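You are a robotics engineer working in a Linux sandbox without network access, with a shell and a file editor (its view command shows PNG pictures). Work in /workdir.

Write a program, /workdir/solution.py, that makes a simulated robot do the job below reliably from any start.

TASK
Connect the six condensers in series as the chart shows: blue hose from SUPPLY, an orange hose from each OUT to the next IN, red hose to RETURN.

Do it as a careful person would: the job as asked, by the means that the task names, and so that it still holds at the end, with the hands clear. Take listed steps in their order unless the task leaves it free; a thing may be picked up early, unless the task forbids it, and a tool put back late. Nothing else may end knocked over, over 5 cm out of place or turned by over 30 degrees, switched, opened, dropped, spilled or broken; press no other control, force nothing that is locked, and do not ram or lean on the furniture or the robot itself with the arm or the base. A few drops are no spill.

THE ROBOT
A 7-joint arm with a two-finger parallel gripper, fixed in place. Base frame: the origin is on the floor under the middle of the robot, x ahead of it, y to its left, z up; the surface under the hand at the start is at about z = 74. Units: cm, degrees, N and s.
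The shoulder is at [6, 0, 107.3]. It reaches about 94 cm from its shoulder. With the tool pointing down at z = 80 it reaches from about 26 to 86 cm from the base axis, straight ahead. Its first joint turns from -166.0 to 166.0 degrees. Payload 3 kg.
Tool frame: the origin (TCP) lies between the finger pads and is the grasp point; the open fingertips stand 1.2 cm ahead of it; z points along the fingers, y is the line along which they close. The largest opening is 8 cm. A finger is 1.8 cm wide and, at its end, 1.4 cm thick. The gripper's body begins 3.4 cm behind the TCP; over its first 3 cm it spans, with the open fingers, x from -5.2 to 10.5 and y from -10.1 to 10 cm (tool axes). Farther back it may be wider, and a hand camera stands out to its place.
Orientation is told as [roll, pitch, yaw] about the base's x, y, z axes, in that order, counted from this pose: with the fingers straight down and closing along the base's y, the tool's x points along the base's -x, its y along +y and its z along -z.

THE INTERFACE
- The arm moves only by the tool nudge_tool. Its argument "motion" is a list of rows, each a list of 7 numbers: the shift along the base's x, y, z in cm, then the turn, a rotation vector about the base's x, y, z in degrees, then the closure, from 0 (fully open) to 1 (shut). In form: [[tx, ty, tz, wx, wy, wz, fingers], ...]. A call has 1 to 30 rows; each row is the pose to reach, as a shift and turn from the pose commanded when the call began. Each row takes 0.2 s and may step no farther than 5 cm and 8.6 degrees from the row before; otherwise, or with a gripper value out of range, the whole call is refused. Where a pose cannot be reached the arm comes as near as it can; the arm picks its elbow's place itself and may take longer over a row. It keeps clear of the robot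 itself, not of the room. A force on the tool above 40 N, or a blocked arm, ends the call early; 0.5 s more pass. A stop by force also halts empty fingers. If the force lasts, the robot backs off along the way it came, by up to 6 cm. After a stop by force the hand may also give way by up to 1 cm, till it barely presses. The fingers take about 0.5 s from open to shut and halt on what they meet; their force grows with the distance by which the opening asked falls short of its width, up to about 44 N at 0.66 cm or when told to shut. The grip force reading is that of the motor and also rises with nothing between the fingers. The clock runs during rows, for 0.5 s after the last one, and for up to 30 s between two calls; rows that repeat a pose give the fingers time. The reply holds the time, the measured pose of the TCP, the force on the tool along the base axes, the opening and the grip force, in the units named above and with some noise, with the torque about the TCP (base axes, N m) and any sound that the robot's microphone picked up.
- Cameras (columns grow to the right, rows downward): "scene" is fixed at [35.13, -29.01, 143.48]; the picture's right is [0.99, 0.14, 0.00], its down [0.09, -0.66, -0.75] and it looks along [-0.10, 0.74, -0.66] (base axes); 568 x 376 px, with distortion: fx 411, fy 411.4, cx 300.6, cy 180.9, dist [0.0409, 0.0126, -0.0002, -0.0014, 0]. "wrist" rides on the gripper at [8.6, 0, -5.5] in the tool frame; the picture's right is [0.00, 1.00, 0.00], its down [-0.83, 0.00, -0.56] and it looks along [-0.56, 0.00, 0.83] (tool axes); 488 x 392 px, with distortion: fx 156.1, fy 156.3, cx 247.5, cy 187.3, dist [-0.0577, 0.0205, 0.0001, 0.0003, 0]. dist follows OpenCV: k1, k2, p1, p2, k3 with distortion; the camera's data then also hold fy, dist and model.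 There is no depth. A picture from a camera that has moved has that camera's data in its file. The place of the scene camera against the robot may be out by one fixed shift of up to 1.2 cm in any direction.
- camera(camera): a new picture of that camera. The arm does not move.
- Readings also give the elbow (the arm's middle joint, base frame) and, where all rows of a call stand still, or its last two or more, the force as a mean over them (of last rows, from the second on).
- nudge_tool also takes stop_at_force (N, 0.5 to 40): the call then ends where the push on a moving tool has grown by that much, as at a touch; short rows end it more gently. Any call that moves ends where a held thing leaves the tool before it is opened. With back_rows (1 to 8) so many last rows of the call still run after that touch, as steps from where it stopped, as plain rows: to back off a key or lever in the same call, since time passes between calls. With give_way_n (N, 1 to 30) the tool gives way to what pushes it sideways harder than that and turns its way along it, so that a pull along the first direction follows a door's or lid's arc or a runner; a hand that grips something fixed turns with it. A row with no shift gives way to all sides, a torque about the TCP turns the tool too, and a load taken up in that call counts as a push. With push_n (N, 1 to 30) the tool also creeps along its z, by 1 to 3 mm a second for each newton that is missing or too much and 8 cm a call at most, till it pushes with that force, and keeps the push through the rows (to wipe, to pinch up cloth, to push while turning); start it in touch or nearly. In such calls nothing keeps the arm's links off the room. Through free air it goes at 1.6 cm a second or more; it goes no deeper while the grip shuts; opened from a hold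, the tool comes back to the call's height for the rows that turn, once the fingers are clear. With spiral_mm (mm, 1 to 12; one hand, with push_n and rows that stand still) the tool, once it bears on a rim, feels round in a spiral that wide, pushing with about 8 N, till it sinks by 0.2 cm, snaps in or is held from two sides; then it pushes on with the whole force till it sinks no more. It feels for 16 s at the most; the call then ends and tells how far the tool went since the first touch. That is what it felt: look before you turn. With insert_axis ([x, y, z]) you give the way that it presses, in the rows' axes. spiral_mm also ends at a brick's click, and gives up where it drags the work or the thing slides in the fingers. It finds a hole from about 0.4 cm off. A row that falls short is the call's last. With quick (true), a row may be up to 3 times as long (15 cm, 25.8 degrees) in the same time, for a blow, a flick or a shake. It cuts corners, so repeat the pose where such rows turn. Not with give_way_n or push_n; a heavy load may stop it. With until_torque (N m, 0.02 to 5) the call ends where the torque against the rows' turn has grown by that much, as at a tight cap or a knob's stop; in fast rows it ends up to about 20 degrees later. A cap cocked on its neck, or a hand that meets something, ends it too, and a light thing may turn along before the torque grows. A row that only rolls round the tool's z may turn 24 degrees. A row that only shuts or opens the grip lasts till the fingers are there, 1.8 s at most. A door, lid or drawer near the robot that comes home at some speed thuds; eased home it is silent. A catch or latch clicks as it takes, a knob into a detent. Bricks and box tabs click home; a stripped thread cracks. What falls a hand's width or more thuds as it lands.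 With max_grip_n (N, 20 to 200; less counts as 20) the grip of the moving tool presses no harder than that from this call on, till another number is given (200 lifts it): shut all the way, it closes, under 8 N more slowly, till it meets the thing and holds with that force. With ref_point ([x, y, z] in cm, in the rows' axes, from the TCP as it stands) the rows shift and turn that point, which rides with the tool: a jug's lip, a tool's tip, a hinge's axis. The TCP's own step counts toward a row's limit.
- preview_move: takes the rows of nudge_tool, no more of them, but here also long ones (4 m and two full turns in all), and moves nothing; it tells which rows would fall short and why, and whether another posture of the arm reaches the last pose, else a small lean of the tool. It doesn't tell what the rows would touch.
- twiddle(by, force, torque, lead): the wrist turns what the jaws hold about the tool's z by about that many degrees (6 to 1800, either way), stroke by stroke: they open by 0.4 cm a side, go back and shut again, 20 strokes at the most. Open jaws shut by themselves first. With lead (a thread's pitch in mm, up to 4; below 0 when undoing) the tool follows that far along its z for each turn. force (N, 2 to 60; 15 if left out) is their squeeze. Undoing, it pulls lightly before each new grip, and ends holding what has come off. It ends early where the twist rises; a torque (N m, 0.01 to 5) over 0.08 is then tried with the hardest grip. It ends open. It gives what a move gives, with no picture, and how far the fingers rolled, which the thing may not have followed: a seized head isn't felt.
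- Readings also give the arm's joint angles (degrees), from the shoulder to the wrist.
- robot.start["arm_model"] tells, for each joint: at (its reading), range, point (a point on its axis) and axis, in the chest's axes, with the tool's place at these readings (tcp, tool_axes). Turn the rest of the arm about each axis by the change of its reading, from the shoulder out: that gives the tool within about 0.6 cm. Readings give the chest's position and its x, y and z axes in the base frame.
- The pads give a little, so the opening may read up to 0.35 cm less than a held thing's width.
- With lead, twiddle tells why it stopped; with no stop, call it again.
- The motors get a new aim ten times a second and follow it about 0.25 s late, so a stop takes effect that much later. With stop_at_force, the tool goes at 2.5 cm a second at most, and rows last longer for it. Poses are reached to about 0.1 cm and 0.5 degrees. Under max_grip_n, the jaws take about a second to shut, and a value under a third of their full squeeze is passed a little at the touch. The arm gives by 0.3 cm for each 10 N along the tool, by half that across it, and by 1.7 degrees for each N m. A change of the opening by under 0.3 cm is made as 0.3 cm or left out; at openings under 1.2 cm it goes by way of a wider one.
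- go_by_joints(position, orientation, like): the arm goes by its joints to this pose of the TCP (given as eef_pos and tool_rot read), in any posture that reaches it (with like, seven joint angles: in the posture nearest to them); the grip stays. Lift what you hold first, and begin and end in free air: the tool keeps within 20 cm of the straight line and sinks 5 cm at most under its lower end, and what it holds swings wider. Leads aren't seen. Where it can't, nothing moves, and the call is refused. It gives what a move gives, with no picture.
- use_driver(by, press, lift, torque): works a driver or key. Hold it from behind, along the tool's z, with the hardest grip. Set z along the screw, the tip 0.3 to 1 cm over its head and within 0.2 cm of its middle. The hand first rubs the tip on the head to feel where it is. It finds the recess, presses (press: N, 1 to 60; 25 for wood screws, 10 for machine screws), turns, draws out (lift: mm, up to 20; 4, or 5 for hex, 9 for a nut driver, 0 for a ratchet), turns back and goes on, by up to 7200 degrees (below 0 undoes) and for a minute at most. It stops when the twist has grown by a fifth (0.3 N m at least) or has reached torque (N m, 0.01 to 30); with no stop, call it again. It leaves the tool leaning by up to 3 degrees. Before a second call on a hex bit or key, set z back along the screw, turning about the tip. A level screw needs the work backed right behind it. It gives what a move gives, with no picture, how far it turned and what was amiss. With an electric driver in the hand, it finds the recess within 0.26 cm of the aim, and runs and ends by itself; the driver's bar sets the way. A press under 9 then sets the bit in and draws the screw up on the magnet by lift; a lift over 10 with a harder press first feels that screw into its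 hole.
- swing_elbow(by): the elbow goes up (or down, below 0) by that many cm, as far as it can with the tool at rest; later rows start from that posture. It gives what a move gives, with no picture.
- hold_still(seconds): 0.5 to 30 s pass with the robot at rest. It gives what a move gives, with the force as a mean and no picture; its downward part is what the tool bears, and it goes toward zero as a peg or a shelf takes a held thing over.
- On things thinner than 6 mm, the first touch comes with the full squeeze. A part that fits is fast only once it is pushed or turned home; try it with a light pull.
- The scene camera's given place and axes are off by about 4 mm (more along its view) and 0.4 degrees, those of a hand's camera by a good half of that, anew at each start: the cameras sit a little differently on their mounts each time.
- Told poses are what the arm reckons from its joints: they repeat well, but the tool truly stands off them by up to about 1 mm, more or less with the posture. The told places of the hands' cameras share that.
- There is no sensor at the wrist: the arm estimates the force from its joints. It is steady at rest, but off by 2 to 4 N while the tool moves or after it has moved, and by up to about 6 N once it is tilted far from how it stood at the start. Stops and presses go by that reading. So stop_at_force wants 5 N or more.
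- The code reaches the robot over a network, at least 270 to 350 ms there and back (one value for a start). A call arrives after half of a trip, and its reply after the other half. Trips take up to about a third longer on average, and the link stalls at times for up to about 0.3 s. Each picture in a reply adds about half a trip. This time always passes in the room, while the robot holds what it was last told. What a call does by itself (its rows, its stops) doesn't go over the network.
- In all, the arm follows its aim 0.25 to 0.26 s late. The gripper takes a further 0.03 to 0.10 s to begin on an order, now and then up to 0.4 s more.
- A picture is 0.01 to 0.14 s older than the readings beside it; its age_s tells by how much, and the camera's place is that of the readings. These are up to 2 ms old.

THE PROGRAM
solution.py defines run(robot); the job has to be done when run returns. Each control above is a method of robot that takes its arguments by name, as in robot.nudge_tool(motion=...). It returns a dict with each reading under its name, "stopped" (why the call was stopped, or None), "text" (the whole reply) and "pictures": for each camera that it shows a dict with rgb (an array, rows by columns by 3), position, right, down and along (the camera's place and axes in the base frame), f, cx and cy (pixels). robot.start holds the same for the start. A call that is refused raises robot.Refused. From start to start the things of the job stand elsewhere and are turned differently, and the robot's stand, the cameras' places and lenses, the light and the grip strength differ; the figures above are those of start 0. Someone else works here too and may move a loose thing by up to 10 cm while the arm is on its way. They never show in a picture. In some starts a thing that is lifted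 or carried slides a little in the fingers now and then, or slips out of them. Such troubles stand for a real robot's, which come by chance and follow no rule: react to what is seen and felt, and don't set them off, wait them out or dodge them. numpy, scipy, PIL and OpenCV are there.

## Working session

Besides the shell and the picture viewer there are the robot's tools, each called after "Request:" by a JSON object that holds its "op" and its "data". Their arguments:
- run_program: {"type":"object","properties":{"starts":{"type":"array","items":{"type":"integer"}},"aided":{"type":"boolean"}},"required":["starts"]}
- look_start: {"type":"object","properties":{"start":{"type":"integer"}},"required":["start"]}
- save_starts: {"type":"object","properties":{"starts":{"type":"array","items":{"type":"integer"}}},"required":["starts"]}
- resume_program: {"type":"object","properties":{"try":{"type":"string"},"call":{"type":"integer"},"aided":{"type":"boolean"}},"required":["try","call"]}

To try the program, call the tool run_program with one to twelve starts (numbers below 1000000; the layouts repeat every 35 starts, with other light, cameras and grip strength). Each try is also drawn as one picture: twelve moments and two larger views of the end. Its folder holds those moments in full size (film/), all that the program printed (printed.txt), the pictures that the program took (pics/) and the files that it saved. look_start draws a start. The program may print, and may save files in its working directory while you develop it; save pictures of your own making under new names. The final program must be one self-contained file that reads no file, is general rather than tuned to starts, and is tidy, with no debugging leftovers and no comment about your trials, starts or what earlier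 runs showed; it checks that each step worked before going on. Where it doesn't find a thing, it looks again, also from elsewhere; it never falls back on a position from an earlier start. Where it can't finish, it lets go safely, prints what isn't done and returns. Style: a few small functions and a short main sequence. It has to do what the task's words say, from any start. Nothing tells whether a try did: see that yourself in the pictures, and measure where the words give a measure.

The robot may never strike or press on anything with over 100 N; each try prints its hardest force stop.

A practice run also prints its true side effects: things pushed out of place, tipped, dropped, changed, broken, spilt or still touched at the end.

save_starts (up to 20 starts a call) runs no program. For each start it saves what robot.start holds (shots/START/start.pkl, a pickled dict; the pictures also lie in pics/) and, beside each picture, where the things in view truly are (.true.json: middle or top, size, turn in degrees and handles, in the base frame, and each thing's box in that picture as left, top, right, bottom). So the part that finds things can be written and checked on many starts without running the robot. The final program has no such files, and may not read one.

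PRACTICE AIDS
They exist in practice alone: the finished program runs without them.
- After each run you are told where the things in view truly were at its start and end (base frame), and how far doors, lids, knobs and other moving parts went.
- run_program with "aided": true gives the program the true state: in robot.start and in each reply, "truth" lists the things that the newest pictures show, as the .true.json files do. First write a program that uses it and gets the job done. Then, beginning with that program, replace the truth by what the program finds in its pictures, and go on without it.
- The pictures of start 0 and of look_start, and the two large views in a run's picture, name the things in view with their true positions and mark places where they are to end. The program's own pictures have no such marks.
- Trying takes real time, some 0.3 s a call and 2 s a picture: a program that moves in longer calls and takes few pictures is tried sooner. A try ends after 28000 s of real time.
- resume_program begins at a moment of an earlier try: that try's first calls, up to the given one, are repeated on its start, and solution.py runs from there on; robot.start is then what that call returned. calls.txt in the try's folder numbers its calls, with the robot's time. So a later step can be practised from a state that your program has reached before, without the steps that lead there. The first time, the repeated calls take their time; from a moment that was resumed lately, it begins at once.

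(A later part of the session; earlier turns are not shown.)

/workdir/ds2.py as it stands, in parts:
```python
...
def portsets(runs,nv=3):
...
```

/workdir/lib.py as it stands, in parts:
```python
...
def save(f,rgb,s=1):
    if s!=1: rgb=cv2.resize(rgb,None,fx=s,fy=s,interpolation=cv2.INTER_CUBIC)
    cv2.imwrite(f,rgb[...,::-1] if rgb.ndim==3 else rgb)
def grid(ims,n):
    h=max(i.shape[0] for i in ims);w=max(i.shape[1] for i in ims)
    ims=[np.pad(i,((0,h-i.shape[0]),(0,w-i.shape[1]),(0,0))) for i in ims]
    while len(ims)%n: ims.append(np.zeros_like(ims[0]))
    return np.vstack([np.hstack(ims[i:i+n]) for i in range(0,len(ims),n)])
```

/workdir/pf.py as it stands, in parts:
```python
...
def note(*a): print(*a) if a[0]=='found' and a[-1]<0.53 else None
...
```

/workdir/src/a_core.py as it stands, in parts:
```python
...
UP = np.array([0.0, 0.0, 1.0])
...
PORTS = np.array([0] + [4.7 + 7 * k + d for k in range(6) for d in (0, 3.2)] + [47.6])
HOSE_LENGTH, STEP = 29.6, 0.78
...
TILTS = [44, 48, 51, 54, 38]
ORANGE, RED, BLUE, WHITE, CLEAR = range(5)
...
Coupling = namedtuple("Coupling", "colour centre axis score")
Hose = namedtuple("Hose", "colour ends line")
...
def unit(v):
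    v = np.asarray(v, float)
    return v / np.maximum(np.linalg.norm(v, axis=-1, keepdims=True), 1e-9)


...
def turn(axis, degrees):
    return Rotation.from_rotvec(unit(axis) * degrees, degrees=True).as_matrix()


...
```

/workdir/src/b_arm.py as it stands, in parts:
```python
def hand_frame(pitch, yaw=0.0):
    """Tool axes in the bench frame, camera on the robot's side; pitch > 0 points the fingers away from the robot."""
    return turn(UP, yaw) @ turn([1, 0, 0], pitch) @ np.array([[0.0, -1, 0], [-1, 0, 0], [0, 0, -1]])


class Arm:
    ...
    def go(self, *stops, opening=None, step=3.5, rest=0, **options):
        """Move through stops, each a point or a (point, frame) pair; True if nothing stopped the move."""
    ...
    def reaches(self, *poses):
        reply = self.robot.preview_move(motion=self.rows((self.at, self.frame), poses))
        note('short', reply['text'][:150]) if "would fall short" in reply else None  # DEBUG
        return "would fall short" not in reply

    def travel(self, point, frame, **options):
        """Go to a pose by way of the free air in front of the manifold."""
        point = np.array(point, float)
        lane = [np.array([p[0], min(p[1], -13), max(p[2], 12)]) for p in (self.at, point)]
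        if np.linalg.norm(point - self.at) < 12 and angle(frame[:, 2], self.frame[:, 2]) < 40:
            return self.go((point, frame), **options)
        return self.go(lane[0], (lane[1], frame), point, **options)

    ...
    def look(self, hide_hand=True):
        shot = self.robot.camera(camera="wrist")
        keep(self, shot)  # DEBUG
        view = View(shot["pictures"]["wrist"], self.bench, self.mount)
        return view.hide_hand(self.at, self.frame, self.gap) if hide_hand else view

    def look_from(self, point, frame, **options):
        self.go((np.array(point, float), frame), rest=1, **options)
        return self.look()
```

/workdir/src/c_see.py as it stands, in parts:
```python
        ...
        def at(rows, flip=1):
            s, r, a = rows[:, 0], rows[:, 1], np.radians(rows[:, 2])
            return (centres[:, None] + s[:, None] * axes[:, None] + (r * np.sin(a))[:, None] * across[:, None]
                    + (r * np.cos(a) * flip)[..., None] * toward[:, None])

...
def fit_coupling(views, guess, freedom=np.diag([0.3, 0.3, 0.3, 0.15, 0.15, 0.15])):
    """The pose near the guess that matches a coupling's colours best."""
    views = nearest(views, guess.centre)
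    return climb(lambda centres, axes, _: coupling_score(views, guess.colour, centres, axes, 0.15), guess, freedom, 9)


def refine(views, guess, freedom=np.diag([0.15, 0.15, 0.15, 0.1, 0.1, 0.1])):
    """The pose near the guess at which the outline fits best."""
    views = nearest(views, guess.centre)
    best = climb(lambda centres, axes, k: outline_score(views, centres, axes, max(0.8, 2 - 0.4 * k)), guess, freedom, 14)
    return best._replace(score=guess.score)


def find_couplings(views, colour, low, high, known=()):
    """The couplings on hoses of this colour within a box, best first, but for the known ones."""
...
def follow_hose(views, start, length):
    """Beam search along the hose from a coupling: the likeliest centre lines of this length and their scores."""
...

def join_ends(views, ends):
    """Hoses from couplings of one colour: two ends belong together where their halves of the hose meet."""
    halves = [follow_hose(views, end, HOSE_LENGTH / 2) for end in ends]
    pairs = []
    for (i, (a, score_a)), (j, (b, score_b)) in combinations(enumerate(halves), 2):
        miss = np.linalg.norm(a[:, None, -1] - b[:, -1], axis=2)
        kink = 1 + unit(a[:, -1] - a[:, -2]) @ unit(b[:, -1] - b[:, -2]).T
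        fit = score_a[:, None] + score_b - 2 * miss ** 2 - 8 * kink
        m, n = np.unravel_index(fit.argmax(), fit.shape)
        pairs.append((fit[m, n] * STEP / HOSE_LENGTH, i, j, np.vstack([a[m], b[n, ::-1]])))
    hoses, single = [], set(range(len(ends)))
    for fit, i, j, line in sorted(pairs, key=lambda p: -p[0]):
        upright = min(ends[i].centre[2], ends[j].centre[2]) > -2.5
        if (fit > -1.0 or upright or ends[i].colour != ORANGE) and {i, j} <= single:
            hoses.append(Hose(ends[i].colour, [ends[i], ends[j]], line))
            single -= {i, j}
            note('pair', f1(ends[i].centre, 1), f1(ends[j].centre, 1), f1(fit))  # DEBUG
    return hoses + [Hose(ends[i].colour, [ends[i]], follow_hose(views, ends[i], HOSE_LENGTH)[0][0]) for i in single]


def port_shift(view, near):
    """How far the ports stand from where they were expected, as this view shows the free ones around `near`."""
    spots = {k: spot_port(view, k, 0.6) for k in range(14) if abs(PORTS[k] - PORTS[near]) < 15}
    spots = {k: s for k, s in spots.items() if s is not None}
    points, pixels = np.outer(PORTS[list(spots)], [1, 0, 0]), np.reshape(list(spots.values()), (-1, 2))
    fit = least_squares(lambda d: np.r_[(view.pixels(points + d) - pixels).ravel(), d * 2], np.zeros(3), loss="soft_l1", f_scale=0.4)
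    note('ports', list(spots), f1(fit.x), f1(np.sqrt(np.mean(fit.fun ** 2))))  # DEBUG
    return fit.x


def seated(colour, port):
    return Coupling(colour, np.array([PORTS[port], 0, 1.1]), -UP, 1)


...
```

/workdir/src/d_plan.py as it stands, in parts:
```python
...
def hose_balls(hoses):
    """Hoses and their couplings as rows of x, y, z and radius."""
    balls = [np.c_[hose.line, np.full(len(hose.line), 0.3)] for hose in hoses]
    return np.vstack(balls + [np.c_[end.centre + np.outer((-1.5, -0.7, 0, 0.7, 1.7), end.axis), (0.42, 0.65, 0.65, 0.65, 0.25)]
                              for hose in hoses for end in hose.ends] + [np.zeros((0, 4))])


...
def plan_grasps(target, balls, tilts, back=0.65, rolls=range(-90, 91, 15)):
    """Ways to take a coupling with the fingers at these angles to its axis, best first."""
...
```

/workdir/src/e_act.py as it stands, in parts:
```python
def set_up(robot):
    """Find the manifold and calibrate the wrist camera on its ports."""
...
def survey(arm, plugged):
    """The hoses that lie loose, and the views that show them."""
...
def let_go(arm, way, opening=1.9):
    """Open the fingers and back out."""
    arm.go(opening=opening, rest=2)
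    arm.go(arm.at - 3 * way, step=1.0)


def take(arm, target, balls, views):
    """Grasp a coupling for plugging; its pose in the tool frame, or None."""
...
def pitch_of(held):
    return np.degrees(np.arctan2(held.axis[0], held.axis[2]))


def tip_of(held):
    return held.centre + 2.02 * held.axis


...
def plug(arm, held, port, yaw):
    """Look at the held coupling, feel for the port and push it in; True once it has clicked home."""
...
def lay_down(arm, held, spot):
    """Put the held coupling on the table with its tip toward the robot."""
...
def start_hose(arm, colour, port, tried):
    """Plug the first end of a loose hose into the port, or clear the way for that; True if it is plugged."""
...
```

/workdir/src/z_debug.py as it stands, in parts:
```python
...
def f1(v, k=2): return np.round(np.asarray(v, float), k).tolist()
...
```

```bash
cd /workdir && cat src/d_plan.py src/e_act.py src/z_debug.py
```

```text
def hand_points(opening):
    """Points on the outside of the hand and wrist, in the tool frame."""
    fingers = [(x, side * (opening / 2 + y), z) for x in (-0.9, 0.9) for side in (-1, 1)
               for y, z in ((0, 1.2), (1.4, 1.2), (1.6, 0), (0, 0), (2.5, -3))]
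    body = [(x * side, y, z) for x, z in ((2.6, -3.7), (2.9, -7), (3.2, -10)) for side in (-1, 1) for y in range(-10, 11, 2)]
    box = list(product([-5.2], (-3, 0, 3), (-4.8, -6.5, -8.3)))
    camera = [(x, y, z) for x, z in ((5, -6), (7.1, -6.2), (9.5, -5.2), (11, -7.1), (9, -8.5)) for y in (-1.3, 1.3)]
    wrist = [(r * np.cos(a), r * np.sin(a), z) for r, z in ((4.5, -11), (5, -15), (6, -20), (6, -25)) for a in np.arange(12) * np.pi / 6]
    return np.array(fingers + body + box + camera + wrist)


def room_clearance(points, solids=SOLIDS):
    """Distance from each point to the table and what stands on it, below zero inside."""
    beyond = np.maximum(solids[:, 0] - points[..., None, :], points[..., None, :] - solids[:, 1])
    return (np.linalg.norm(np.maximum(beyond, 0), axis=-1) + np.minimum(beyond.max(-1), 0)).min(-1)


def hose_balls(hoses):
    """Hoses and their couplings as rows of x, y, z and radius."""
    balls = [np.c_[hose.line, np.full(len(hose.line), 0.3)] for hose in hoses]
    return np.vstack(balls + [np.c_[end.centre + np.outer((-1.5, -0.7, 0, 0.7, 1.7), end.axis), (0.42, 0.65, 0.65, 0.65, 0.25)]
                              for hose in hoses for end in hose.ends] + [np.zeros((0, 4))])


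def crowding(grasp, balls):
    """How deeply the fingers would run into hoses on their way in, or pinch them, plus a little for the hand's body."""
    way = np.arange(0, 3, 0.6)[:, None, None] * grasp.way
    x, y, z = np.moveaxis((balls[:, :3] - grasp.point + way) @ grasp.frame, -1, 0)
    depth = np.minimum.reduce([0.9 - abs(x), 1.2 - z, z + 3.4, grasp.opening / 2 + 1.4 - 0.25 * np.minimum(z - 1.2, 0) - abs(y)]) + balls[:, 3]
    between = abs(y) + balls[:, 3] < grasp.opening / 2
    depth[1:][between[1:]] = -1
    pressed = (z[0] < -3.4) & (z[0] > -10) & (abs(x[0]) < 3.5) & (abs(y[0]) < 10)
    return np.clip(depth + 0.15, 0, 1).max(initial=0) + 0.004 * pressed.sum()


def plan_grasps(target, balls, tilts, back=0.65, rolls=range(-90, 91, 15)):
    """Ways to take a coupling with the fingers at these angles to its axis, best first."""
    own = np.linalg.norm(np.cross(balls[:, :3] - target.centre, target.axis), axis=1) < 0.5
    balls = balls[~(own & (abs((balls[:, :3] - target.centre) @ target.axis + 0.5) < 3))]
    natural = -UP + np.array([0, 0.6, 0]) * abs(target.axis[2])
    first = unit(natural - (natural @ target.axis) * target.axis)
    grasps = []
    for roll, tilt in product(rolls, tilts):
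        way = turn(target.axis, roll) @ first
        sin, cos = np.sin(np.radians(tilt)), np.cos(np.radians(tilt))
        z, x = target.axis * cos + way * sin, target.axis * sin - way * cos
        frame, edge = np.c_[x, np.cross(z, x), z], 1.2 * sin + 0.9 * abs(cos)
        for depth in (1.2, 0.9, 0.6):
            point = target.centre - back * target.axis + (depth - edge) * way
            room = room_clearance(point + hand_points(2.6) @ frame.T)
            if room[:20].min() > -0.3 * (depth < 0.7) + 0.15 * (depth > 0.7) and room[20:].min() > 0.6:
                break
        else:
            continue
        cost = (abs(roll) / 90) ** 2 + 0.2 * (1.2 - depth) + 0.1 * tilts.index(tilt) + 0.3 * ramp(room[20:].min(), 1.5, 0.6)
        cost += ramp(angle(z, -UP), 50, 70) + ramp(abs(np.degrees(np.arctan2(frame[1, 1], -frame[0, 1]))), 40, 140)
        for opening, shift in ((2.6, 0), (2.0, 0), (2.4, -0.35), (2.4, 0.35)):
            grasp = Grasp(0, point + shift * frame[:, 1], frame, way, opening, depth < 0.7)
            grasps.append(grasp._replace(cost=cost + 0.1 * (opening < 2.5) + 4 * crowding(grasp, balls)))
    return sorted(grasps, key=lambda g: g.cost)


def left_end(hose):
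    """The coupling that has its partner on its right when its tip points at the robot."""
    if len(hose.ends) == 2 and np.cross(hose.ends[0].axis + hose.ends[1].axis, hose.ends[1].centre - hose.ends[0].centre)[2] < 0:
        return hose.ends[1]
    return hose.ends[0]


def handles(hose, balls):
    """Upright grasps by which the hose could be dragged, best first, each with the place that it takes."""
    places = [(0.3 * (end is not left_end(hose)), end) for end in hose.ends]
    for k in range(2, len(hose.line) - 2, 2):
        tangent = unit(hose.line[k - 1] - hose.line[k + 1])
        if abs(tangent[2]) < 0.5:
            places.append((0.8 + 0.06 * min(k, len(hose.line) - k), Coupling(hose.colour, hose.line[k] + [0, 0, 0.3], tangent, 0)))
    found = []
    for cost, place in places:
        place = place._replace(axis=place.axis * (-1 if place.axis[1] > 0.5 else 1))
        found += [(grasp._replace(cost=grasp.cost + cost), place) for grasp in plan_grasps(place, balls, [90, 75, 60], 0, (0, -20, 20))[:1]]
    return sorted(found, key=lambda item: item[0].cost)


def free_place(hose, others, avoid=None):
    """The turn about the left coupling and the shift that lay the hose where it is easy to take."""
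    end = left_end(hose)
    heading = np.degrees(np.arctan2(end.axis[0], -end.axis[1]))
    shape, taken = (hose_balls([hose])[:, :3] - end.centre) * [1, 1, 0], cKDTree(np.vstack([hose_balls(others)[:, :2], [999, 999]]))
    best = (np.inf,)
    for new, u, n in product(range(-45, 46, 15), np.arange(0, 54, 1.5), (-16.5, -18, -20, -22)):
        spin, goal = turn(UP, new - heading), np.array([u, n, end.centre[2]])
        points = shape @ spin.T + goal
        cost = 3 * ramp(taken.query(goal[:2])[0], 3.8, 1.5) + 0.12 * ramp(taken.query(points[:, :2])[0], 2.5, 0.5).sum()
        cost += 0.3 * (ramp(points[:, 1], -6, -3) + ramp(points[:, 1], -24, -26) + ramp(abs(points[:, 0] - 26), 33, 36)).sum()
        cost += 0.05 * np.linalg.norm(goal - end.centre) + 0.004 * abs(new - heading) + 0.012 * abs(new) + 0.1 * max(n - end.centre[1], 0)
        cost += 0 if avoid is None else 2 * ramp(np.linalg.norm(goal - avoid), 8, 3)
        best = min(best, (cost, new - heading, *(goal - end.centre)))
    note('free place', f1(best))  # DEBUG
    return turn(UP, best[1]), np.array(best[2:])


def set_up(robot):
    """Find the manifold and calibrate the wrist camera on its ports."""
    arm = Arm(robot, find_manifold(robot.start["pictures"].values()))
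    arm.go(np.r_[arm.at[:2], max(arm.at[2], 22)], opening=1.3)
    arm.go((np.array([24, -16, 20.0]), hand_frame(0)))
    arm.lower_elbow()
    views = [arm.look_from([u, -15, 14], hand_frame(-10)) for u in (8, 24, 40)]
    arm.bench = find_manifold([view.picture for view in views])
    for point, pitch, yaw in (([40, -5, 12], 5, 25), ([34, -3, 11], 46, 0), ([12, -3, 11], 46, 0), ([8, -5, 12], 5, -25)):
        views.append(arm.look_from(point, hand_frame(pitch, yaw)))
    arm.bench, arm.mount = calibrate(views, arm.bench)
    return arm


def survey(arm, plugged):
    """The hoses that lie loose, and the views that show them."""
    stations = [([u, -14 - 3 * (k % 2), 13], hand_frame(-12 + 18 * (k % 2))) for k, u in enumerate(range(-5, 56, 12))]
    stations = stations[::-1] if arm.at[0] > 25 else stations
    arm.travel(*stations[0], opening=1.3)
    views = [arm.look_from(*station) for station in stations]
    ends = [find_couplings(views, colour, [-18, -33, -4.7], [68, -3, -1]) for colour in HUES]
    return [hose for some in ends for hose in join_ends(views, some)], views


def close_on(arm, grasp, width):
    """Go in from the stand-off and shut the fingers; True if they hold something of about this width."""
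    if not arm.go(grasp.point - 0.6 * grasp.way, step=0.5, stop_at_force=10):
        return False
    if grasp.on_table:
        if not arm.go(grasp.point + 0.5 * grasp.way, step=0.1, stop_at_force=6):
            note('touch', f1((arm.at - grasp.point) @ grasp.way))  # DEBUG
            arm.go(arm.at - 0.1 * grasp.way, rest=1)
    else:
        arm.go(grasp.point, step=0.3, stop_at_force=8)
    arm.go(opening=0)
    return width - 0.4 < arm.gap < width + 0.1


def let_go(arm, way, opening=1.9):
    """Open the fingers and back out."""
    arm.go(opening=opening, rest=2)
    arm.go(arm.at - 3 * way, step=1.0)


def take(arm, target, balls, views):
    """Grasp a coupling for plugging; its pose in the tool frame, or None."""
    grasp = next((g for g in plan_grasps(target, balls, TILTS)[:24:3] if arm.reaches((g.point, g.frame))), None)
    if grasp is None:
        return None
    note('grasp', f1(grasp.cost), f1(grasp.point), f1(grasp.frame[:, 2]), f1(grasp.way), grasp.opening, grasp.on_table)  # DEBUG
    stand = grasp.point - 3 * grasp.way
    arm.travel(stand + [0, 0, 4], grasp.frame, opening=3.0)
    arm.go((stand, grasp.frame), step=1.5, rest=1, stop_at_force=12)
    view = arm.look()
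    near = fit_coupling([view], target, np.diag([0.15, 0.15, 0.05, 0.05, 0.05, 0.05]))
    seen = refine([view, *views], target)
    note('close', f1(target.centre), f1(target.axis), '->', f1(seen.centre), f1(seen.axis), f1(near.centre), f1(near.score))  # DEBUG
    if near.score < 0.42 or angle(near.centre - view.eye, seen.centre - view.eye) > 2:
        return None
    spin = Rotation.align_vectors([seen.axis], [target.axis])[0].as_matrix()
    grasp = grasp._replace(point=seen.centre + spin @ (grasp.point - target.centre), frame=spin @ grasp.frame, way=spin @ grasp.way)
    arm.go((grasp.point - 1.8 * grasp.way, grasp.frame), opening=grasp.opening, step=1.0, rest=1)
    if not close_on(arm, grasp, 1.3):
        let_go(arm, grasp.way, grasp.opening)
        return None
    centre, axis = (seen.centre - arm.at) @ arm.frame, seen.axis @ arm.frame
    note('held', f1(centre), f1(axis))  # DEBUG
    return seen._replace(centre=centre * [1, 0, 1], axis=unit(axis * [1, 0, 1]))


def drag(arm, hose, hoses, avoid):
    """Drag a hose to a free place on the table, drawing its ends apart on the last stretch."""
    spin, shift = free_place(hose, [other for other in hoses if other is not hose], avoid)
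    pivot = left_end(hose).centre
    for grasp, place in handles(hose, hose_balls(hoses))[:6]:
        goal, frame = pivot + shift + spin @ (grasp.point - pivot), spin @ grasp.frame
        if not arm.reaches((grasp.point, grasp.frame), (goal, frame)):
            continue
        note('drag', f1(grasp.cost), f1(place.centre), f1(place.score), f1(goal))  # DEBUG
        arm.travel(grasp.point + [0, 0, 8], grasp.frame, opening=grasp.opening)
        arm.go((grasp.point - 2 * grasp.way, grasp.frame), step=1.5, rest=1)
        if close_on(arm, grasp, 1.3 if place.score else 0.6):
            goal[2] = arm.at[2] - max(place.centre[2] - LYING, 0)
            near, far = sorted(hose.line[[0, -1]], key=lambda end: np.linalg.norm(end - place.centre))
            apart = spin @ unit((near - far) * [1, 1, 0]) * np.clip(6 - np.linalg.norm(near - far), 0, 3) * 1.5
            arm.go(arm.at + 2.5 * UP, (goal - apart + 2 * UP, frame), goal + 0.8 * UP, step=1.5)
            arm.go(goal + 0.1 * UP, step=0.5, stop_at_force=6)
        let_go(arm, -UP, 2.2)
        return


def pitch_of(held):
    return np.degrees(np.arctan2(held.axis[0], held.axis[2]))


def tip_of(held):
    return held.centre + 2.02 * held.axis


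def in_hand(arm, view, held):
    """The held coupling's pose in the tool frame, as the view shows it."""
    at, frame = arm.at, arm.frame
    slides, turns = np.array(list(product(np.arange(-0.9, 0.91, 0.1), np.radians(range(-20, 21, 5))))).T
    axes = np.c_[np.sin(np.radians(pitch_of(held)) + turns), 0 * turns, np.cos(np.radians(pitch_of(held)) + turns)]
    centres = held.centre - 0.5 * held.axis + (0.5 + slides[:, None]) * axes
    centres, axes = at + centres @ frame.T, axes @ frame.T
    rough = coupling_score([view], held.colour, centres, axes, 0.15) + outline_score([view], centres, axes, 2.0) - 0.1 * abs(slides)
    best = held._replace(centre=centres[rough.argmax()], axis=axes[rough.argmax()])
    freedom = np.block([[frame.T * [[0.25], [0.12], [0.25]], np.zeros((3, 3))], [np.zeros(3), 0.14 * np.cross(frame[:, 1], best.axis)]])
    best = refine([view], best, freedom)
    seen = held._replace(centre=(best.centre - at) @ frame, axis=best.axis @ frame)
    note('in hand', f1(held.centre), f1(held.axis), '->', f1(seen.centre), f1(pitch_of(seen)), f1(slides[rough.argmax()]))  # DEBUG
    return seen


def push_home(arm, held, touch):
    """Push on into the port, rocking the coupling about its tip if it sticks; True once it has clicked home."""
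    clicks, sent = arm.clicks, 0.6
    for deeper, rock in ((0.7, 0), (0.55, 0), (0.1, 4), (0.1, -8), (0.1, 8), (0.2, -4)):
        frame = turn(arm.frame[:, 1], -rock) @ arm.frame
        free = arm.go((arm.at + (arm.frame - frame) @ tip_of(held) - deeper * UP, frame), step=0.12, rest=2)
        sent, depth = sent + deeper, touch[2] - arm.at[2]
        note('push', f1(sent), f1(arm.at - touch))  # DEBUG
        if arm.clicks > clicks or not free or depth < 0.25:
            break
    if free:
        arm.go(arm.at + (sent - depth - 0.15) * UP, step=0.4)
    return arm.clicks > clicks


def plug(arm, held, port, yaw):
    """Look at the held coupling, feel for the port and push it in; True once it has clicked home."""
    for _ in range(3):
        mouth, frame = np.array([PORTS[port], 0, 0]), hand_frame(min(pitch_of(held), 54), yaw)
        arm.go((mouth + 5 * UP - frame @ tip_of(held), frame), rest=2)
        if arm.gap < 0.9:
            return False
        view = arm.look(hide_hand=False)
        held, mouth = in_hand(arm, view, held), mouth + port_shift(view, port)
        if not 20 < pitch_of(held) < 60:
            return False
        frame = hand_frame(min(pitch_of(held) + 1, 57), yaw)
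        touch = mouth - frame @ tip_of(held)
        arm.go((touch + 1.3 * UP, frame), step=1.0, stop_at_force=12)
        for offset in ([0, 0, 0], [0, -0.3, 0], [0, 0.3, 0]):
            if not arm.go((touch + offset + 0.5 * UP, frame), step=0.3, rest=1) or np.linalg.norm(arm.at - touch) > 1:
                break
            arm.go(arm.at - 1.1 * UP, step=0.15, rest=2)
            note('poke', offset, f1(arm.at - touch))  # DEBUG
            if arm.at[2] < touch[2] - 0.17:
                if push_home(arm, held, touch):
                    return True
                break
            arm.go(arm.at + 1.1 * UP, step=0.4)
        arm.go(arm.at + 2 * UP, step=0.5)
    return False


def lay_down(arm, held, spot):
    """Put the held coupling on the table with its tip toward the robot."""
    frame = hand_frame(pitch_of(held) - 90)
    point = np.r_[spot, LYING + 0.3] - frame @ held.centre
    arm.go(arm.at + 6 * UP)
    arm.travel(point + [0, 4, 10], frame)
    arm.go(point, step=1.0, stop_at_force=8)
    let_go(arm, -UP, 2.4)


def start_hose(arm, colour, port, tried):
    """Plug the first end of a loose hose into the port, or clear the way for that; True if it is plugged."""
    hoses, views = survey(arm, port)
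    balls = hose_balls(hoses)
    leaning = [h for h in hoses if (np.abs(h.line - [PORTS[port] + 2.5, 0, 5]) < [8, 6, 6]).all(1).any()]
    choices = []
    for hose in (h for h in hoses if h.colour == colour):
        end = left_end(hose)
        failures = sum(np.linalg.norm(end.centre - spot) < 1.5 for spot in tried)
        grasps = plan_grasps(end, balls, TILTS, rolls=[0]) if len(hose.ends) == 2 and failures < 2 else []
        ready = bool(grasps) and grasps[0].cost < 1.2 and arm.reaches((grasps[0].point, grasps[0].frame))
        cost = grasps[0].cost if ready else 1.5 + min([grasp.cost for grasp, _ in handles(hose, balls)] + [9])
        choices.append((cost + failures + 0.04 * end.centre[0] - 3 * any(hose is h for h in leaning), ready, hose, end, failures))
    note('choices', [(f1(c[0]), bool(c[1]), f1(c[3].centre, 0)) for c in choices], 'leaning', len(leaning))  # DEBUG
    if not choices:
        return False
    _, ready, hose, end, failures = min(choices, key=lambda choice: choice[0])
    blocking = [h for h in leaning if h is not hose and sum(np.linalg.norm(left_end(h).centre - spot) < 1.5 for spot in tried) < 2]
    hose = (blocking + [hose])[0]
    tried.append(left_end(hose).centre)
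    if blocking or not ready:
        drag(arm, hose, hoses, end.centre if failures or blocking else None)
        return False
    held = take(arm, end, balls, views)
    if held is None:
        return False
    upright = hand_frame(pitch_of(held), -10)
    lane = np.array([np.clip(arm.at[0], 0, 50), -14, 13])
    if arm.go(arm.at + 8 * UP, step=2.0) and arm.go((lane, upright), np.array([PORTS[port], -12, 13]), np.array([PORTS[port], -2, 12]), step=2.5):
        if plug(arm, held, port, -10):
            arm.go(opening=1.9, rest=2)
            arm.go(arm.at + 0.5 * arm.frame[:, 1] * np.sign(arm.frame[0, 1]), opening=2.9, rest=1)
            arm.go(arm.at - [0, 3, 0], step=1.0)
            return True
    if arm.gap > 0.9:
        lay_down(arm, held, [np.clip(end.centre[0], 0, 50), -19])
    return False


def view_ports(arm, u):
    stations = [([u + du, n, z], hand_frame(pitch)) for du, n, z, pitch in ((-6, -7, 10, 38), (0, -9, 11, 5), (6, -7, 10, 38))]
    arm.travel(*stations[0], opening=1.3)
    return [arm.look_from(*station) for station in stations]


def finish_hose(arm, colour, fixed, port, views, plugged):
    """Find the free end of the hose that is plugged into `fixed` and plug it into the port."""
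    u, known = PORTS[port], [seated(colour, k) for k in plugged]
    first = seated(colour, fixed)
    hoses = join_ends(views, [first] + find_couplings(views, colour, [u - 14, -14, -4.7], [u + 14, 7, 10], known))
    hose = next(h for h in hoses if any(end is first for end in h.ends))
    if len(hose.ends) < 2:
        return False
    end = next(end for end in hose.ends if end is not first)
    posts = [Hose(colour, [post], post.centre + np.outer([2.5, 3.3, 4.1], UP)) for post in known]
    held = take(arm, end, hose_balls(hoses + posts), views)
    if held is None:
        return False
    arm.go(arm.at + max(4 - arm.at[2], 2) * UP, step=1.5)
    done = plug(arm, held, port, 0)
    if not done and arm.gap > 0.9:
        arm.go((np.array([u + 0.8, -1.5, 0.2]) - arm.frame @ tip_of(held)), step=1.0)
    let_go(arm, np.array([0, 1, 0]), 2.0)
    return done


def connect(arm, first, plugged):
    """Plug one hose into the ports `first` and `first` + 1."""
    colour, tried = BLUE if first == 0 else RED if first == 12 else ORANGE, []
    note('LINK', first)  # DEBUG
    for _ in range(9):
        if first not in plugged:
            if start_hose(arm, colour, first, tried):
                plugged.add(first)
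            continue
        views = view_ports(arm, PORTS[first + 1])
        [seat_height(views, BLUE if k < 2 else ORANGE if k < 12 else RED, k) for k in range(max(first - 1, 0), min(first + 3, 14))]  # DEBUG
        if finish_hose(arm, colour, first, first + 1, views, plugged):
            plugged.add(first + 1)
            return True
    return False


def run(robot):
    arm, plugged = set_up(robot), set()
    for first in range(0, 14, 2):
        if not connect(arm, first, plugged):
            break
    print("plugged", len(plugged))
    arm.travel([24, -16, 16], hand_frame(10))
    arm.look()  # DEBUG


import pickle, time
LOG = []
def f1(v, k=2): return np.round(np.asarray(v, float), k).tolist()
def note(*a):
    with open('trace.txt', 'a') as f:
        print('#', *a, file=f)
def trace(arm, goal):
    r = arm.reply; e = np.linalg.norm(arm.at - goal[0]); a = np.degrees(Rotation.from_matrix(arm.frame @ goal[1].T).magnitude())
    force = np.array(r.get("mean force", r["wrist_force"])) @ arm.bench.axes
    with open('trace.txt', 'a') as f:
        print('t', r['time_s'], f1(arm.at), 'e %.2f %.1f' % (e, a), 'F', np.round(force).astype(int).tolist(), 'g', r['finger_gap'], 'q', np.round(r['joint angles']).astype(int).tolist(), r.get('heard') or '', r['stopped'] or '', file=f)
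def keep(arm, shot):
    p = shot['pictures']['wrist']
    LOG.append(dict(position=np.array(p['position']), truth=shot.get('truth'), origin=arm.bench.origin, yaw=arm.bench.yaw, mount=arm.mount, at=arm.at, frame=arm.frame, gap=arm.reply['finger_gap'], t=arm.reply['time_s']))
    pickle.dump(LOG, open('log.pkl', 'wb'))
    note('pic', len(LOG) - 1, 'wall %d' % (time.time() - T0))
T0 = time.time()
```

View /workdir/start0/pics/000_scene.png

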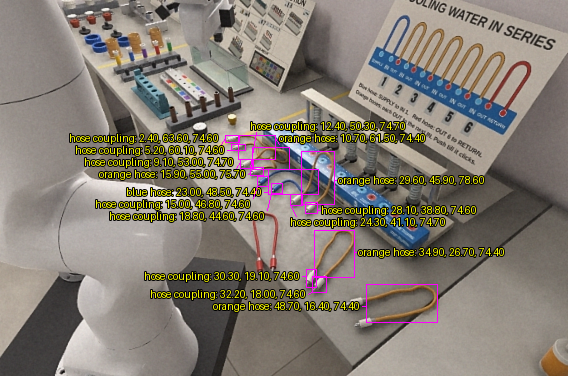

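```bash
cd /workdir && ls runs | tail -20 && cat sv.py off.py ds2.py t9.py ev.sh tr.sh mk.sh; ls runs/015_start8 runs/015_start8/pics | head -40
```

```text
011_start6
011_start8
011_start9
012_start0
012_start2
013_start0
013_start12
013_start19
013_start2
013_start4
013_start5
013_start8
013_start9
014_start9
015_start0
015_start13
015_start2
015_start4
015_start8
015_start9
from off import *
ims=[]
for a in sys.argv[2:]:
    s,i=a.split('/')
    L,bench,view=getrun(f'runs/{sys.argv[1]}_start{s}')
    im=view(int(i)).picture['rgb'][:330].copy(); cv2.putText(im,a,(3,14),0,.5,(255,255,0),1); ims.append(im[::-1,::-1] if 0 else im)
save('v/a.png',grid(ims,3))
import sys,pickle,glob,os,time
from lib import load,save,grid
for f in sorted(glob.glob('src/[a-y]_*.py')): exec(open(f).read())
def trace(*a): pass
def keep(*a): pass
def note(*a): pass
def f1(v, k=2): return np.round(np.asarray(v, float), k).tolist()
def getrun(d,idx=None):
    L=pickle.load(open(d+'/log.pkl','rb'))
    fs=sorted(glob.glob(d+'/pics/*wrist.png'),key=lambda f:int(os.path.basename(f).split('_')[0]))
    fs=fs[-len(L):] if len(fs)>len(L) else fs
    bench=Bench(L[-1]['origin'],L[-1]['yaw']); mount=L[-1]['mount']
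    def view(i):
        b0=Bench(L[i]['origin'],L[i]['yaw'])
        v=View(load(fs[i]),bench,mount)
        v.hide_hand(bench.from_base(b0.to_base(L[i]['at'])),bench.axes.T@b0.axes@L[i]['frame'],L[i]['gap']) if hasattr(v,'hide_hand') else None
        return v
    return L,bench,view
def truths(L,bench,idx):
    out=[]
    for i in idx:
        col=None
        for t in L[i]['truth'] or []:
            if t['name']!='hose coupling': col=t['name'].split()[0]; continue
            c=bench.from_base(t['centre']); h=np.radians(t['yaw']-90); ti=np.radians(t['tilt'])
            d=np.array([np.cos(h)*np.sin(ti),np.sin(h)*np.sin(ti),np.cos(ti)])@bench.axes
            out=[o for o in out if np.linalg.norm(o[1]-c)>.5]+[(col,c,d)]
    return out
from off import *
def portsets(runs,nv=3):
    out=[]
    for d in sorted(sum([glob.glob(f'runs/{r}_start*') for r in runs],[])):
        L,bench,view=getrun(d); pic=None; last=None; lastT=None
        for line in open(d+'/trace.txt'):
            if line.startswith('# pic'): pic=int(line.split()[2])
            if line.startswith('# LINK'): link=int(line.split()[2])
            if line.startswith('# seat') and pic!=last:
                last=pic; idx=range(pic-nv+1,pic+1); T=truths(L,bench,idx)
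                key=np.array(sorted(tuple(t[1]) for t in T if t[1][1]>-8 and abs(t[1][0]-PORTS[link])<12))
                if lastT is not None and key.shape==lastT.shape and abs(key-lastT).max()<0.8: continue
                lastT=key
                out.append(dict(name=d[5:]+'/%d'%pic,views=[view(i) for i in idx],T=T,link=link,colour=BLUE if link==0 else RED if link==12 else ORANGE))
    return out
from ds2 import *
for d in portsets(['015']):
    col,link,V=d['colour'],d['link'],d['views']; u=PORTS[link+1]
    known=[seated(col,k) for k in range(link+1)]
    cs=find_couplings(V,col,[u-14,-14,-4.7],[u+14,7,10],known)
    T=[t for t in d['T'] if t[0]==['orange','red','blue'][col] and min(np.linalg.norm(t[1]-k.centre) for k in known)>.6 and t[1][1]>-14 and abs(t[1][0]-u)<14]
    def es(c): return float(outline_score(V,c.centre[None],c.axis[None],0.8)[0])
    tr=[]
    for t in T:
        m=[c for c in cs if np.linalg.norm(c.centre-t[1])<.7]
        tr.append((f1(t[1],0),(f1(m[0].score),f1(es(m[0]))) if m else 'MISS'))
    fa=[(f1(c.score),f1(es(c))) for c in cs if min([np.linalg.norm(c.centre-t[1]) for t in d['T']])>=.7]
    print(d['name'][4:],link,'TRUE',tr,'FALSE',fa[:6])
# usage: ev.sh run start [from to]  - events only
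sed -e 's/ q \[[^]]*\]//; s/, /,/g; s/np.float64//g' runs/$1_start$2/trace.txt | awk -v a=${3:-0} -v b=${4:-99999} '/^t /{t=$2} /^# pic/{p=$3; next} t>=a&&t<=b&&(/^#/||/stopped|snap|thud/){if($1=="#")$1="p"p; print}' | grep -v "${SKIP:-found\|pair\|calib\|manifold\|free place\|changed by as much\| touch\| held\| ports}" | cut -c1-${W:-150} | uniq
# usage: tr.sh run start from to
sed -e 's/ q \[[^]]*\]//; s/, /,/g' runs/$1_start$2/trace.txt | grep -v '^# found\|^# pair' | awk -v a=${3:-0} -v b=${4:-9999} '/^t /{t=$2} t>=a&&t<=b' | cut -c1-170
cat src/[a-y]_*.py src/z_debug.py > solution.py && python3 -c "import solution"
runs/015_start8:
calls.txt
film
film.png
log.pkl
pics
printed.txt
solution.py
trace.txt

runs/015_start8/pics:
000_scene.json
000_scene.png
000_wrist.json
000_wrist.png
009_wrist.json
009_wrist.png
012_wrist.json
012_wrist.png
014_wrist.json
014_wrist.png
017_wrist.json
017_wrist.png
019_wrist.json
019_wrist.png
022_wrist.json
022_wrist.png
024_wrist.json
024_wrist.png
028_wrist.json
028_wrist.png
030_wrist.json
030_wrist.png
033_wrist.json
033_wrist.png
035_wrist.json
035_wrist.png
038_wrist.json
038_wrist.png
040_wrist.json
```

```bash
cd /workdir && cat > sv2.py <<'EOF'
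from ds2 import *
D=portsets(['015'])
print([(d['name'],d['link']) for d in D])
ims=[]
for d in D[:int(sys.argv[2])][int(sys.argv[1]):]:
    for v in d['views']:
        im=v.picture['rgb'][:300,40:450].copy(); cv2.putText(im,d['name'][4:],(3,14),0,.5,(255,255,0),1); ims.append(im)
save('v/a.png',grid(ims,3))
EOF
python3 sv2.py 0 4
```

```text
[('015_start0/17', 0), ('015_start13/23', 0), ('015_start13/40', 0), ('015_start13/45', 0), ('015_start2/23', 0), ('015_start4/23', 0), ('015_start4/42', 2), ('015_start4/58', 2), ('015_start4/63', 2), ('015_start8/17', 0), ('015_start8/30', 2), ('015_start8/46', 2), ('015_start8/71', 4), ('015_start9/17', 0), ('015_start9/42', 2), ('015_start9/46', 2), ('015_start9/49', 2), ('015_start9/61', 2)]
```

View /workdir/v/a.png

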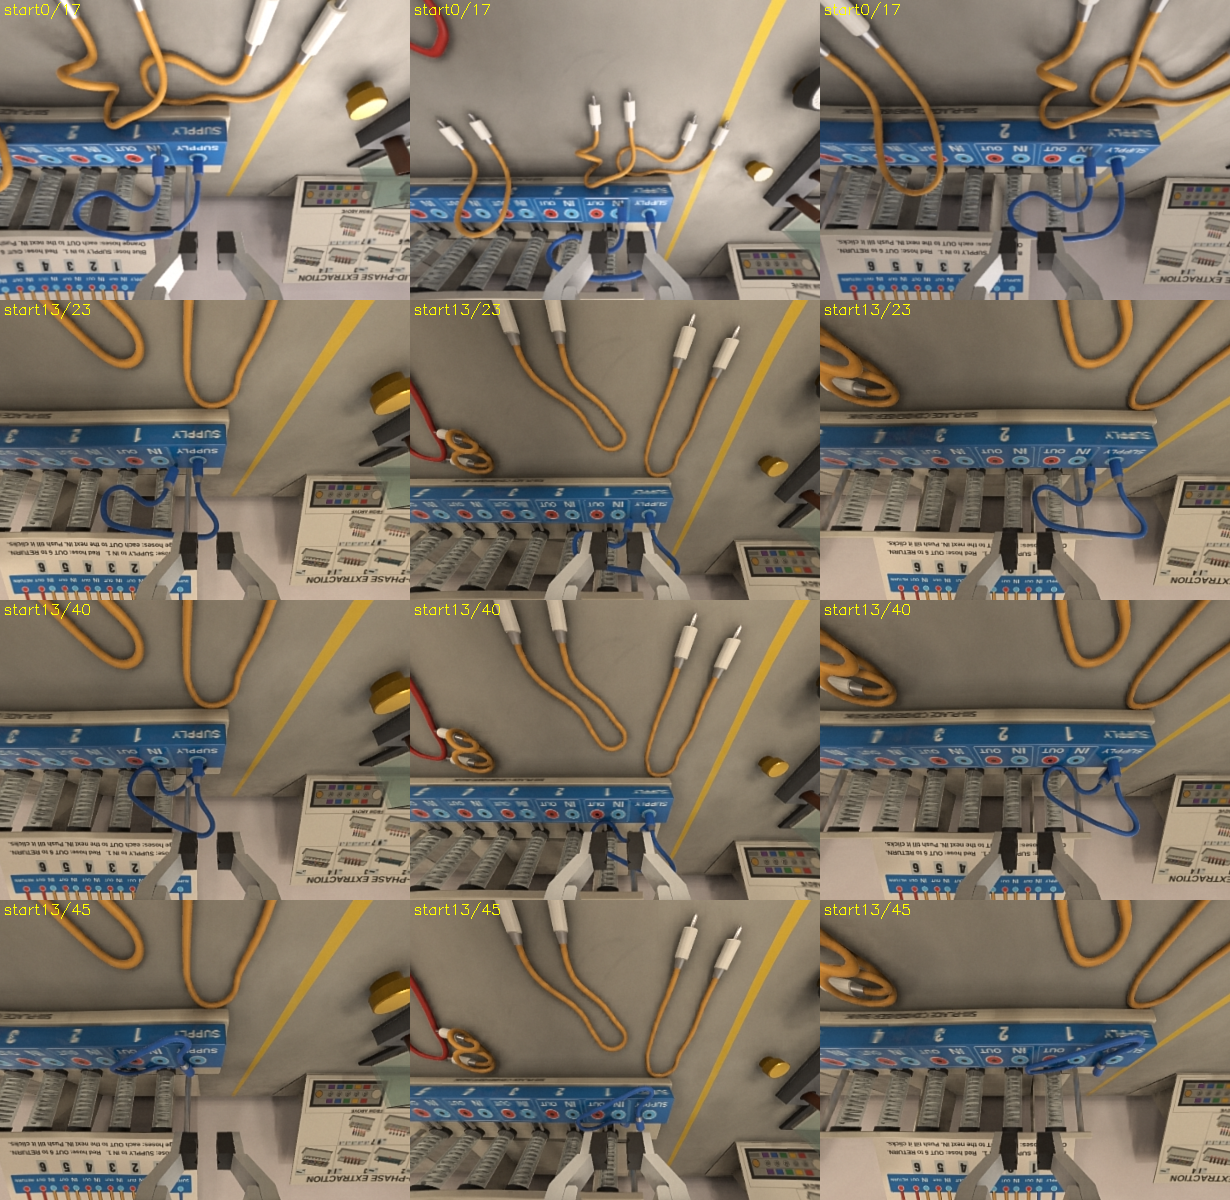

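```bash
cd /workdir && sh tr.sh 015 9 362 386 | head -40; grep -c . runs/015_start*/trace.txt; grep 'wall' runs/015_start8/trace.txt | tail -1
```

```text
t 363.4 [7.71,-0.9,7.68] e 0.04 0.1 F [2,1,0] g 1.16  
# pic 39 wall 660
# in hand [-0.03,0.0,1.15] [0.81,-0.0,0.58] -> [0.13,-0.08,0.62] 57.59 -0.4
# ports [0,2,3,4,6] [-0.02,-0.01,-0.04] 0.21
t 366.6 [7.74,-0.43,3.78] e 0.06 0.2 F [1,0,0] g 1.16  
t 368.3 [7.69,-0.43,2.9] e 0.05 0.2 F [2,0,0] g 1.16  
t 371.2 [7.68,-0.35,2.16] e 0.37 0.3 F [1,3,7] g 1.16  
# poke [0,0,0] [-0.04,0.07,-0.26]
t 373.7 [7.68,-0.34,1.84] e 0.38 0.2 F [3,-2,16] g 1.16  
# push 1.3 [-0.05,0.08,-0.58]
t 375.9 [7.72,-0.29,1.5] e 0.22 1.8 F [4,3,23] g 1.16 snap 
# push 1.85 [-0.01,0.13,-0.92]
t 377.2 [7.72,-0.29,1.49] e 0.79 0.1 F [2,6,6] g 1.19  
t 379.6 [7.72,-0.29,1.48] e 0.01 0.2 F [2,1,-1] g 1.88  
t 380.9 [8.14,-0.45,1.58] e 0.14 1.1 F [1,0,5] g 2.87  
t 382.2 [8.23,-0.83,1.57] e 2.62 0.3 F [3,0,0] g 2.87  stopped in row 3: the force on the tool passed its limit at 40 N (the readings are from after the stop); the comman
t 383.9 [5.71,-7.07,10.03] e 0.07 0.5 F [2,2,1] g 1.29  
t 385.2 [5.72,-7.04,10.03] e 0.06 0.2 F [1,2,0] g 1.29  
# pic 40 wall 712
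runs/015_start0/trace.txt:337
runs/015_start13/trace.txt:495
runs/015_start2/trace.txt:421
runs/015_start4/trace.txt:726
runs/015_start8/trace.txt:1111
runs/015_start9/trace.txt:679
# pic 94 wall 1386
```

```bash
cd /workdir && cp -r src src_015 && python3 - <<'EOF'
import re
p='src/c_see.py'; s=open(p).read()
old=s[s.index('def join_ends'):s.index('def port_shift')]
new='''def meet(one, other):
    """How well two traced halves of a hose meet (0 is perfect, below that worse), and their joint centre line."""
    (a, score_a), (b, score_b) = one, other
    miss = np.linalg.norm(a[:, None, -1] - b[:, -1], axis=2)
    kink = 1 + unit(a[:, -1] - a[:, -2]) @ unit(b[:, -1] - b[:, -2]).T
    fit = score_a[:, None] + score_b - 2 * miss ** 2 - 8 * kink
    m, n = np.unravel_index(fit.argmax(), fit.shape)
    return fit[m, n] * STEP / HOSE_LENGTH, np.vstack([a[m], b[n, ::-1]])


def join_ends(views, ends):
    """Hoses from couplings of one colour: two ends belong together where their halves of the hose meet."""
    halves = [follow_hose(views, end, HOSE_LENGTH / 2) for end in ends]
    pairs = [(*meet(halves[i], halves[j]), i, j) for i, j in combinations(range(len(ends)), 2)]
    hoses, single = [], set(range(len(ends)))
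    for fit, line, i, j in sorted(pairs, key=lambda p: -p[0]):
        if (fit > -1.0 or ends[i].colour != ORANGE) and {i, j} <= single:
            hoses.append(Hose(ends[i].colour, [ends[i], ends[j]], line))
            single -= {i, j}
            note('pair', f1(ends[i].centre, 1), f1(ends[j].centre, 1), f1(fit))  # DEBUG
    return hoses + [Hose(ends[i].colour, [ends[i]], follow_hose(views, ends[i], HOSE_LENGTH)[0][0]) for i in single]


def free_ends(views, fixed, posts):
    """Couplings that may be the other end of the hose in port `fixed`, likeliest first."""
    first, u = seated(fixed), PORTS[fixed]
    half, ranked = follow_hose(views, first, HOSE_LENGTH / 2), []
    for end in find_couplings(views, first.colour, [u - 10, -10, -4.7], [u + 14, 7, 10], posts):
        fit, _ = meet(half, follow_hose(views, end, HOSE_LENGTH / 2))
        note('candidate', f1(end.centre - [u, 0, 0], 1), f1(end.axis, 1), f1(end.score), f1(fit))  # DEBUG
        if end.score > 0.6 and (end.centre[2] > -2.5 or fit > -0.6):
            ranked.append((end.score + 0.05 * fit, end))
    return [end for _, end in sorted(ranked, key=lambda item: -item[0])]


'''
s=s.replace(old,new)
old=s[s.index('def seated'):]
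new='''def seated(port):
    """The coupling that belongs in a port, as it stands when it has clicked home."""
    return Coupling(BLUE if port < 2 else ORANGE if port < 12 else RED, np.array([PORTS[port], 0, 1.1]), -UP, 1)


def is_plugged(views, port):
    """Whether a coupling of the right colour stands in the port, all the way down."""
    fit = fit_coupling(views, seated(port), np.diag([0.06, 0.06, 0.35, 0.03, 0.03, 0]))
    fit = refine(views, fit, np.diag([0.06, 0.06, 0.15, 0.03, 0.03, 0]))
    off = fit.centre - seated(port).centre
    note('seat', port, f1(off), f1(fit.axis), f1(fit.score))  # DEBUG
    return fit.score > 0.52 and np.hypot(*off[:2]) < 0.3 and abs(off[2]) < 0.25
'''
s=s.replace(old,new)
open(p,'w').write(s)

p='src/e_act.py'; s=open(p).read()
s=s.replace("def survey(arm, plugged):","def survey(arm):").replace("survey(arm, port)","survey(arm)")
s=s.replace("near.score < 0.42","near.score < 0.6")
old=s[s.index("    held = take(arm, end, balls, views)"):]
new='''    held = take(arm, end, balls, views)
    if held is not None and arm.go(arm.at + 8 * UP, step=2.0):
        arm.go((np.array([np.clip(arm.at[0], 0, 50), -14, 13]), hand_frame(pitch_of(held), -10)), step=2.5)
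    return held is not None and plug_first(arm, held, port, -10)


def plug_first(arm, held, port, yaw):
    """Bring a hose by one end to a port and plug it in, or else lay it back on the table."""
    frame = hand_frame(pitch_of(held), yaw)
    if arm.go((np.array([PORTS[port], -12, 13]), frame), np.array([PORTS[port], -2, 12]), step=2.5) and plug(arm, held, port, yaw):
        arm.go(opening=1.9, rest=2)
        aside = 0.5 * arm.frame[:, 1] * np.sign(arm.frame[0, 1]) * (-1 if port % 2 else 1)
        arm.go(arm.at + 0.4 * UP, arm.at + 0.4 * UP + aside, opening=2.9, rest=1)
        arm.go(arm.at + turn(UP, yaw) @ [0, -3, 0.5], step=1.0)
        return True
    if arm.gap > 0.9:
        lay_down(arm, held, [PORTS[port], -19])
    return False


def view_ports(arm, first):
    """Views of a pair of ports from the left, the right and above."""
    u = PORTS[first:first + 2].mean()
    stations = [([u + du, n, z], hand_frame(pitch))
                for du, n, z, pitch in ((-13, -6.5, 9, 42), (-4.5, -6.5, 7, 44), (5.5, -6.5, 7, 44), (14, -6.5, 9, 42), (6, -8, 13, 5))]
    arm.travel(*stations[0], opening=1.3)
    return [arm.look_from(*station) for station in stations]


def post_balls(posts):
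    """Plugged couplings with the stiff start of their hoses, as obstacles."""
    return hose_balls([Hose(post.colour, [post], post.centre + np.outer([2.5, 3.3], UP)) for post in posts])


def finish_hose(arm, fixed, views, posts):
    """Find the free end of the hose in port `fixed` and plug it into the other port of the pair; False if it cannot be taken."""
    port = fixed ^ 1
    for end in free_ends(views, fixed, posts)[:2]:
        held = take(arm, end, post_balls(posts), views)
        if held is not None:
            arm.go(arm.at + max(4 - arm.at[2], 2) * UP, step=1.5)
            if not plug(arm, held, port, 0) and arm.gap > 0.9:
                arm.go((np.array([PORTS[port] + 0.8, -1.5, 0.2]) - arm.frame @ tip_of(held)), step=1.0)
            let_go(arm, unit([0, 1, -0.2]), 2.0)
            return True
    return False


def replug(arm, fixed, views, posts, port, yaw):
    """Pull a hose out and plug it in anew, so that its free end comes to rest elsewhere."""
    note('REPLUG', fixed, port, yaw)  # DEBUG
    held = take(arm, seated(fixed), post_balls(posts), views)
    if held is not None:
        arm.go(arm.at + 1.6 * UP, step=0.2)
        arm.go(arm.at + 10 * UP, step=1.5)
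        plug_first(arm, held, port, yaw)


def connect(arm, first):
    """Plug one hose into the ports `first` and `first` + 1; True once both are seen to be plugged."""
    tried, others = [], [(first, -35), (first + 1, 10), (first, 15), (first + 1, 30)]
    note('LINK', first)  # DEBUG
    for _ in range(9):
        views = view_ports(arm, first)
        full = [port for port in range(max(first - 2, 0), min(first + 4, 14)) if is_plugged(views, port)]
        mine, posts = [port for port in full if port // 2 == first // 2], [seated(port) for port in full]
        if len(mine) == 2:
            return True
        if not mine:
            any(start_hose(arm, seated(first).colour, first, tried) for _ in range(4))
        elif not finish_hose(arm, mine[0], views, posts):
            replug(arm, mine[0], views, posts, *others[0])
            others.append(others.pop(0))
    return False


def run(robot):
    arm = set_up(robot)
    done = [first for first in range(0, 14, 2) if connect(arm, first)]
    print("links", done)
    arm.travel([24, -16, 16], hand_frame(10))
    arm.look()  # DEBUG
'''
s=s.replace(old,new)
s=s.replace('''    grasp = next((g for g in plan_grasps(target, balls, TILTS)[:24:3] if arm.reaches((g.point, g.frame))), None)''',
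'''    grasp = next((g for g in plan_grasps(target, balls, TILTS)[:24:3] if g.cost < 2.2 and arm.reaches((g.point, g.frame))), None)''')
s=s.replace('''    done = [first for first in range(0, 14, 2) if connect(arm, first)]
''','''    done = []
    for first in range(0, 14, 2):
        if not connect(arm, first):
            break
        done.append(first)
''')
open(p,'w').write(s)
EOF
sh mk.sh
```

```text
(no output)
```

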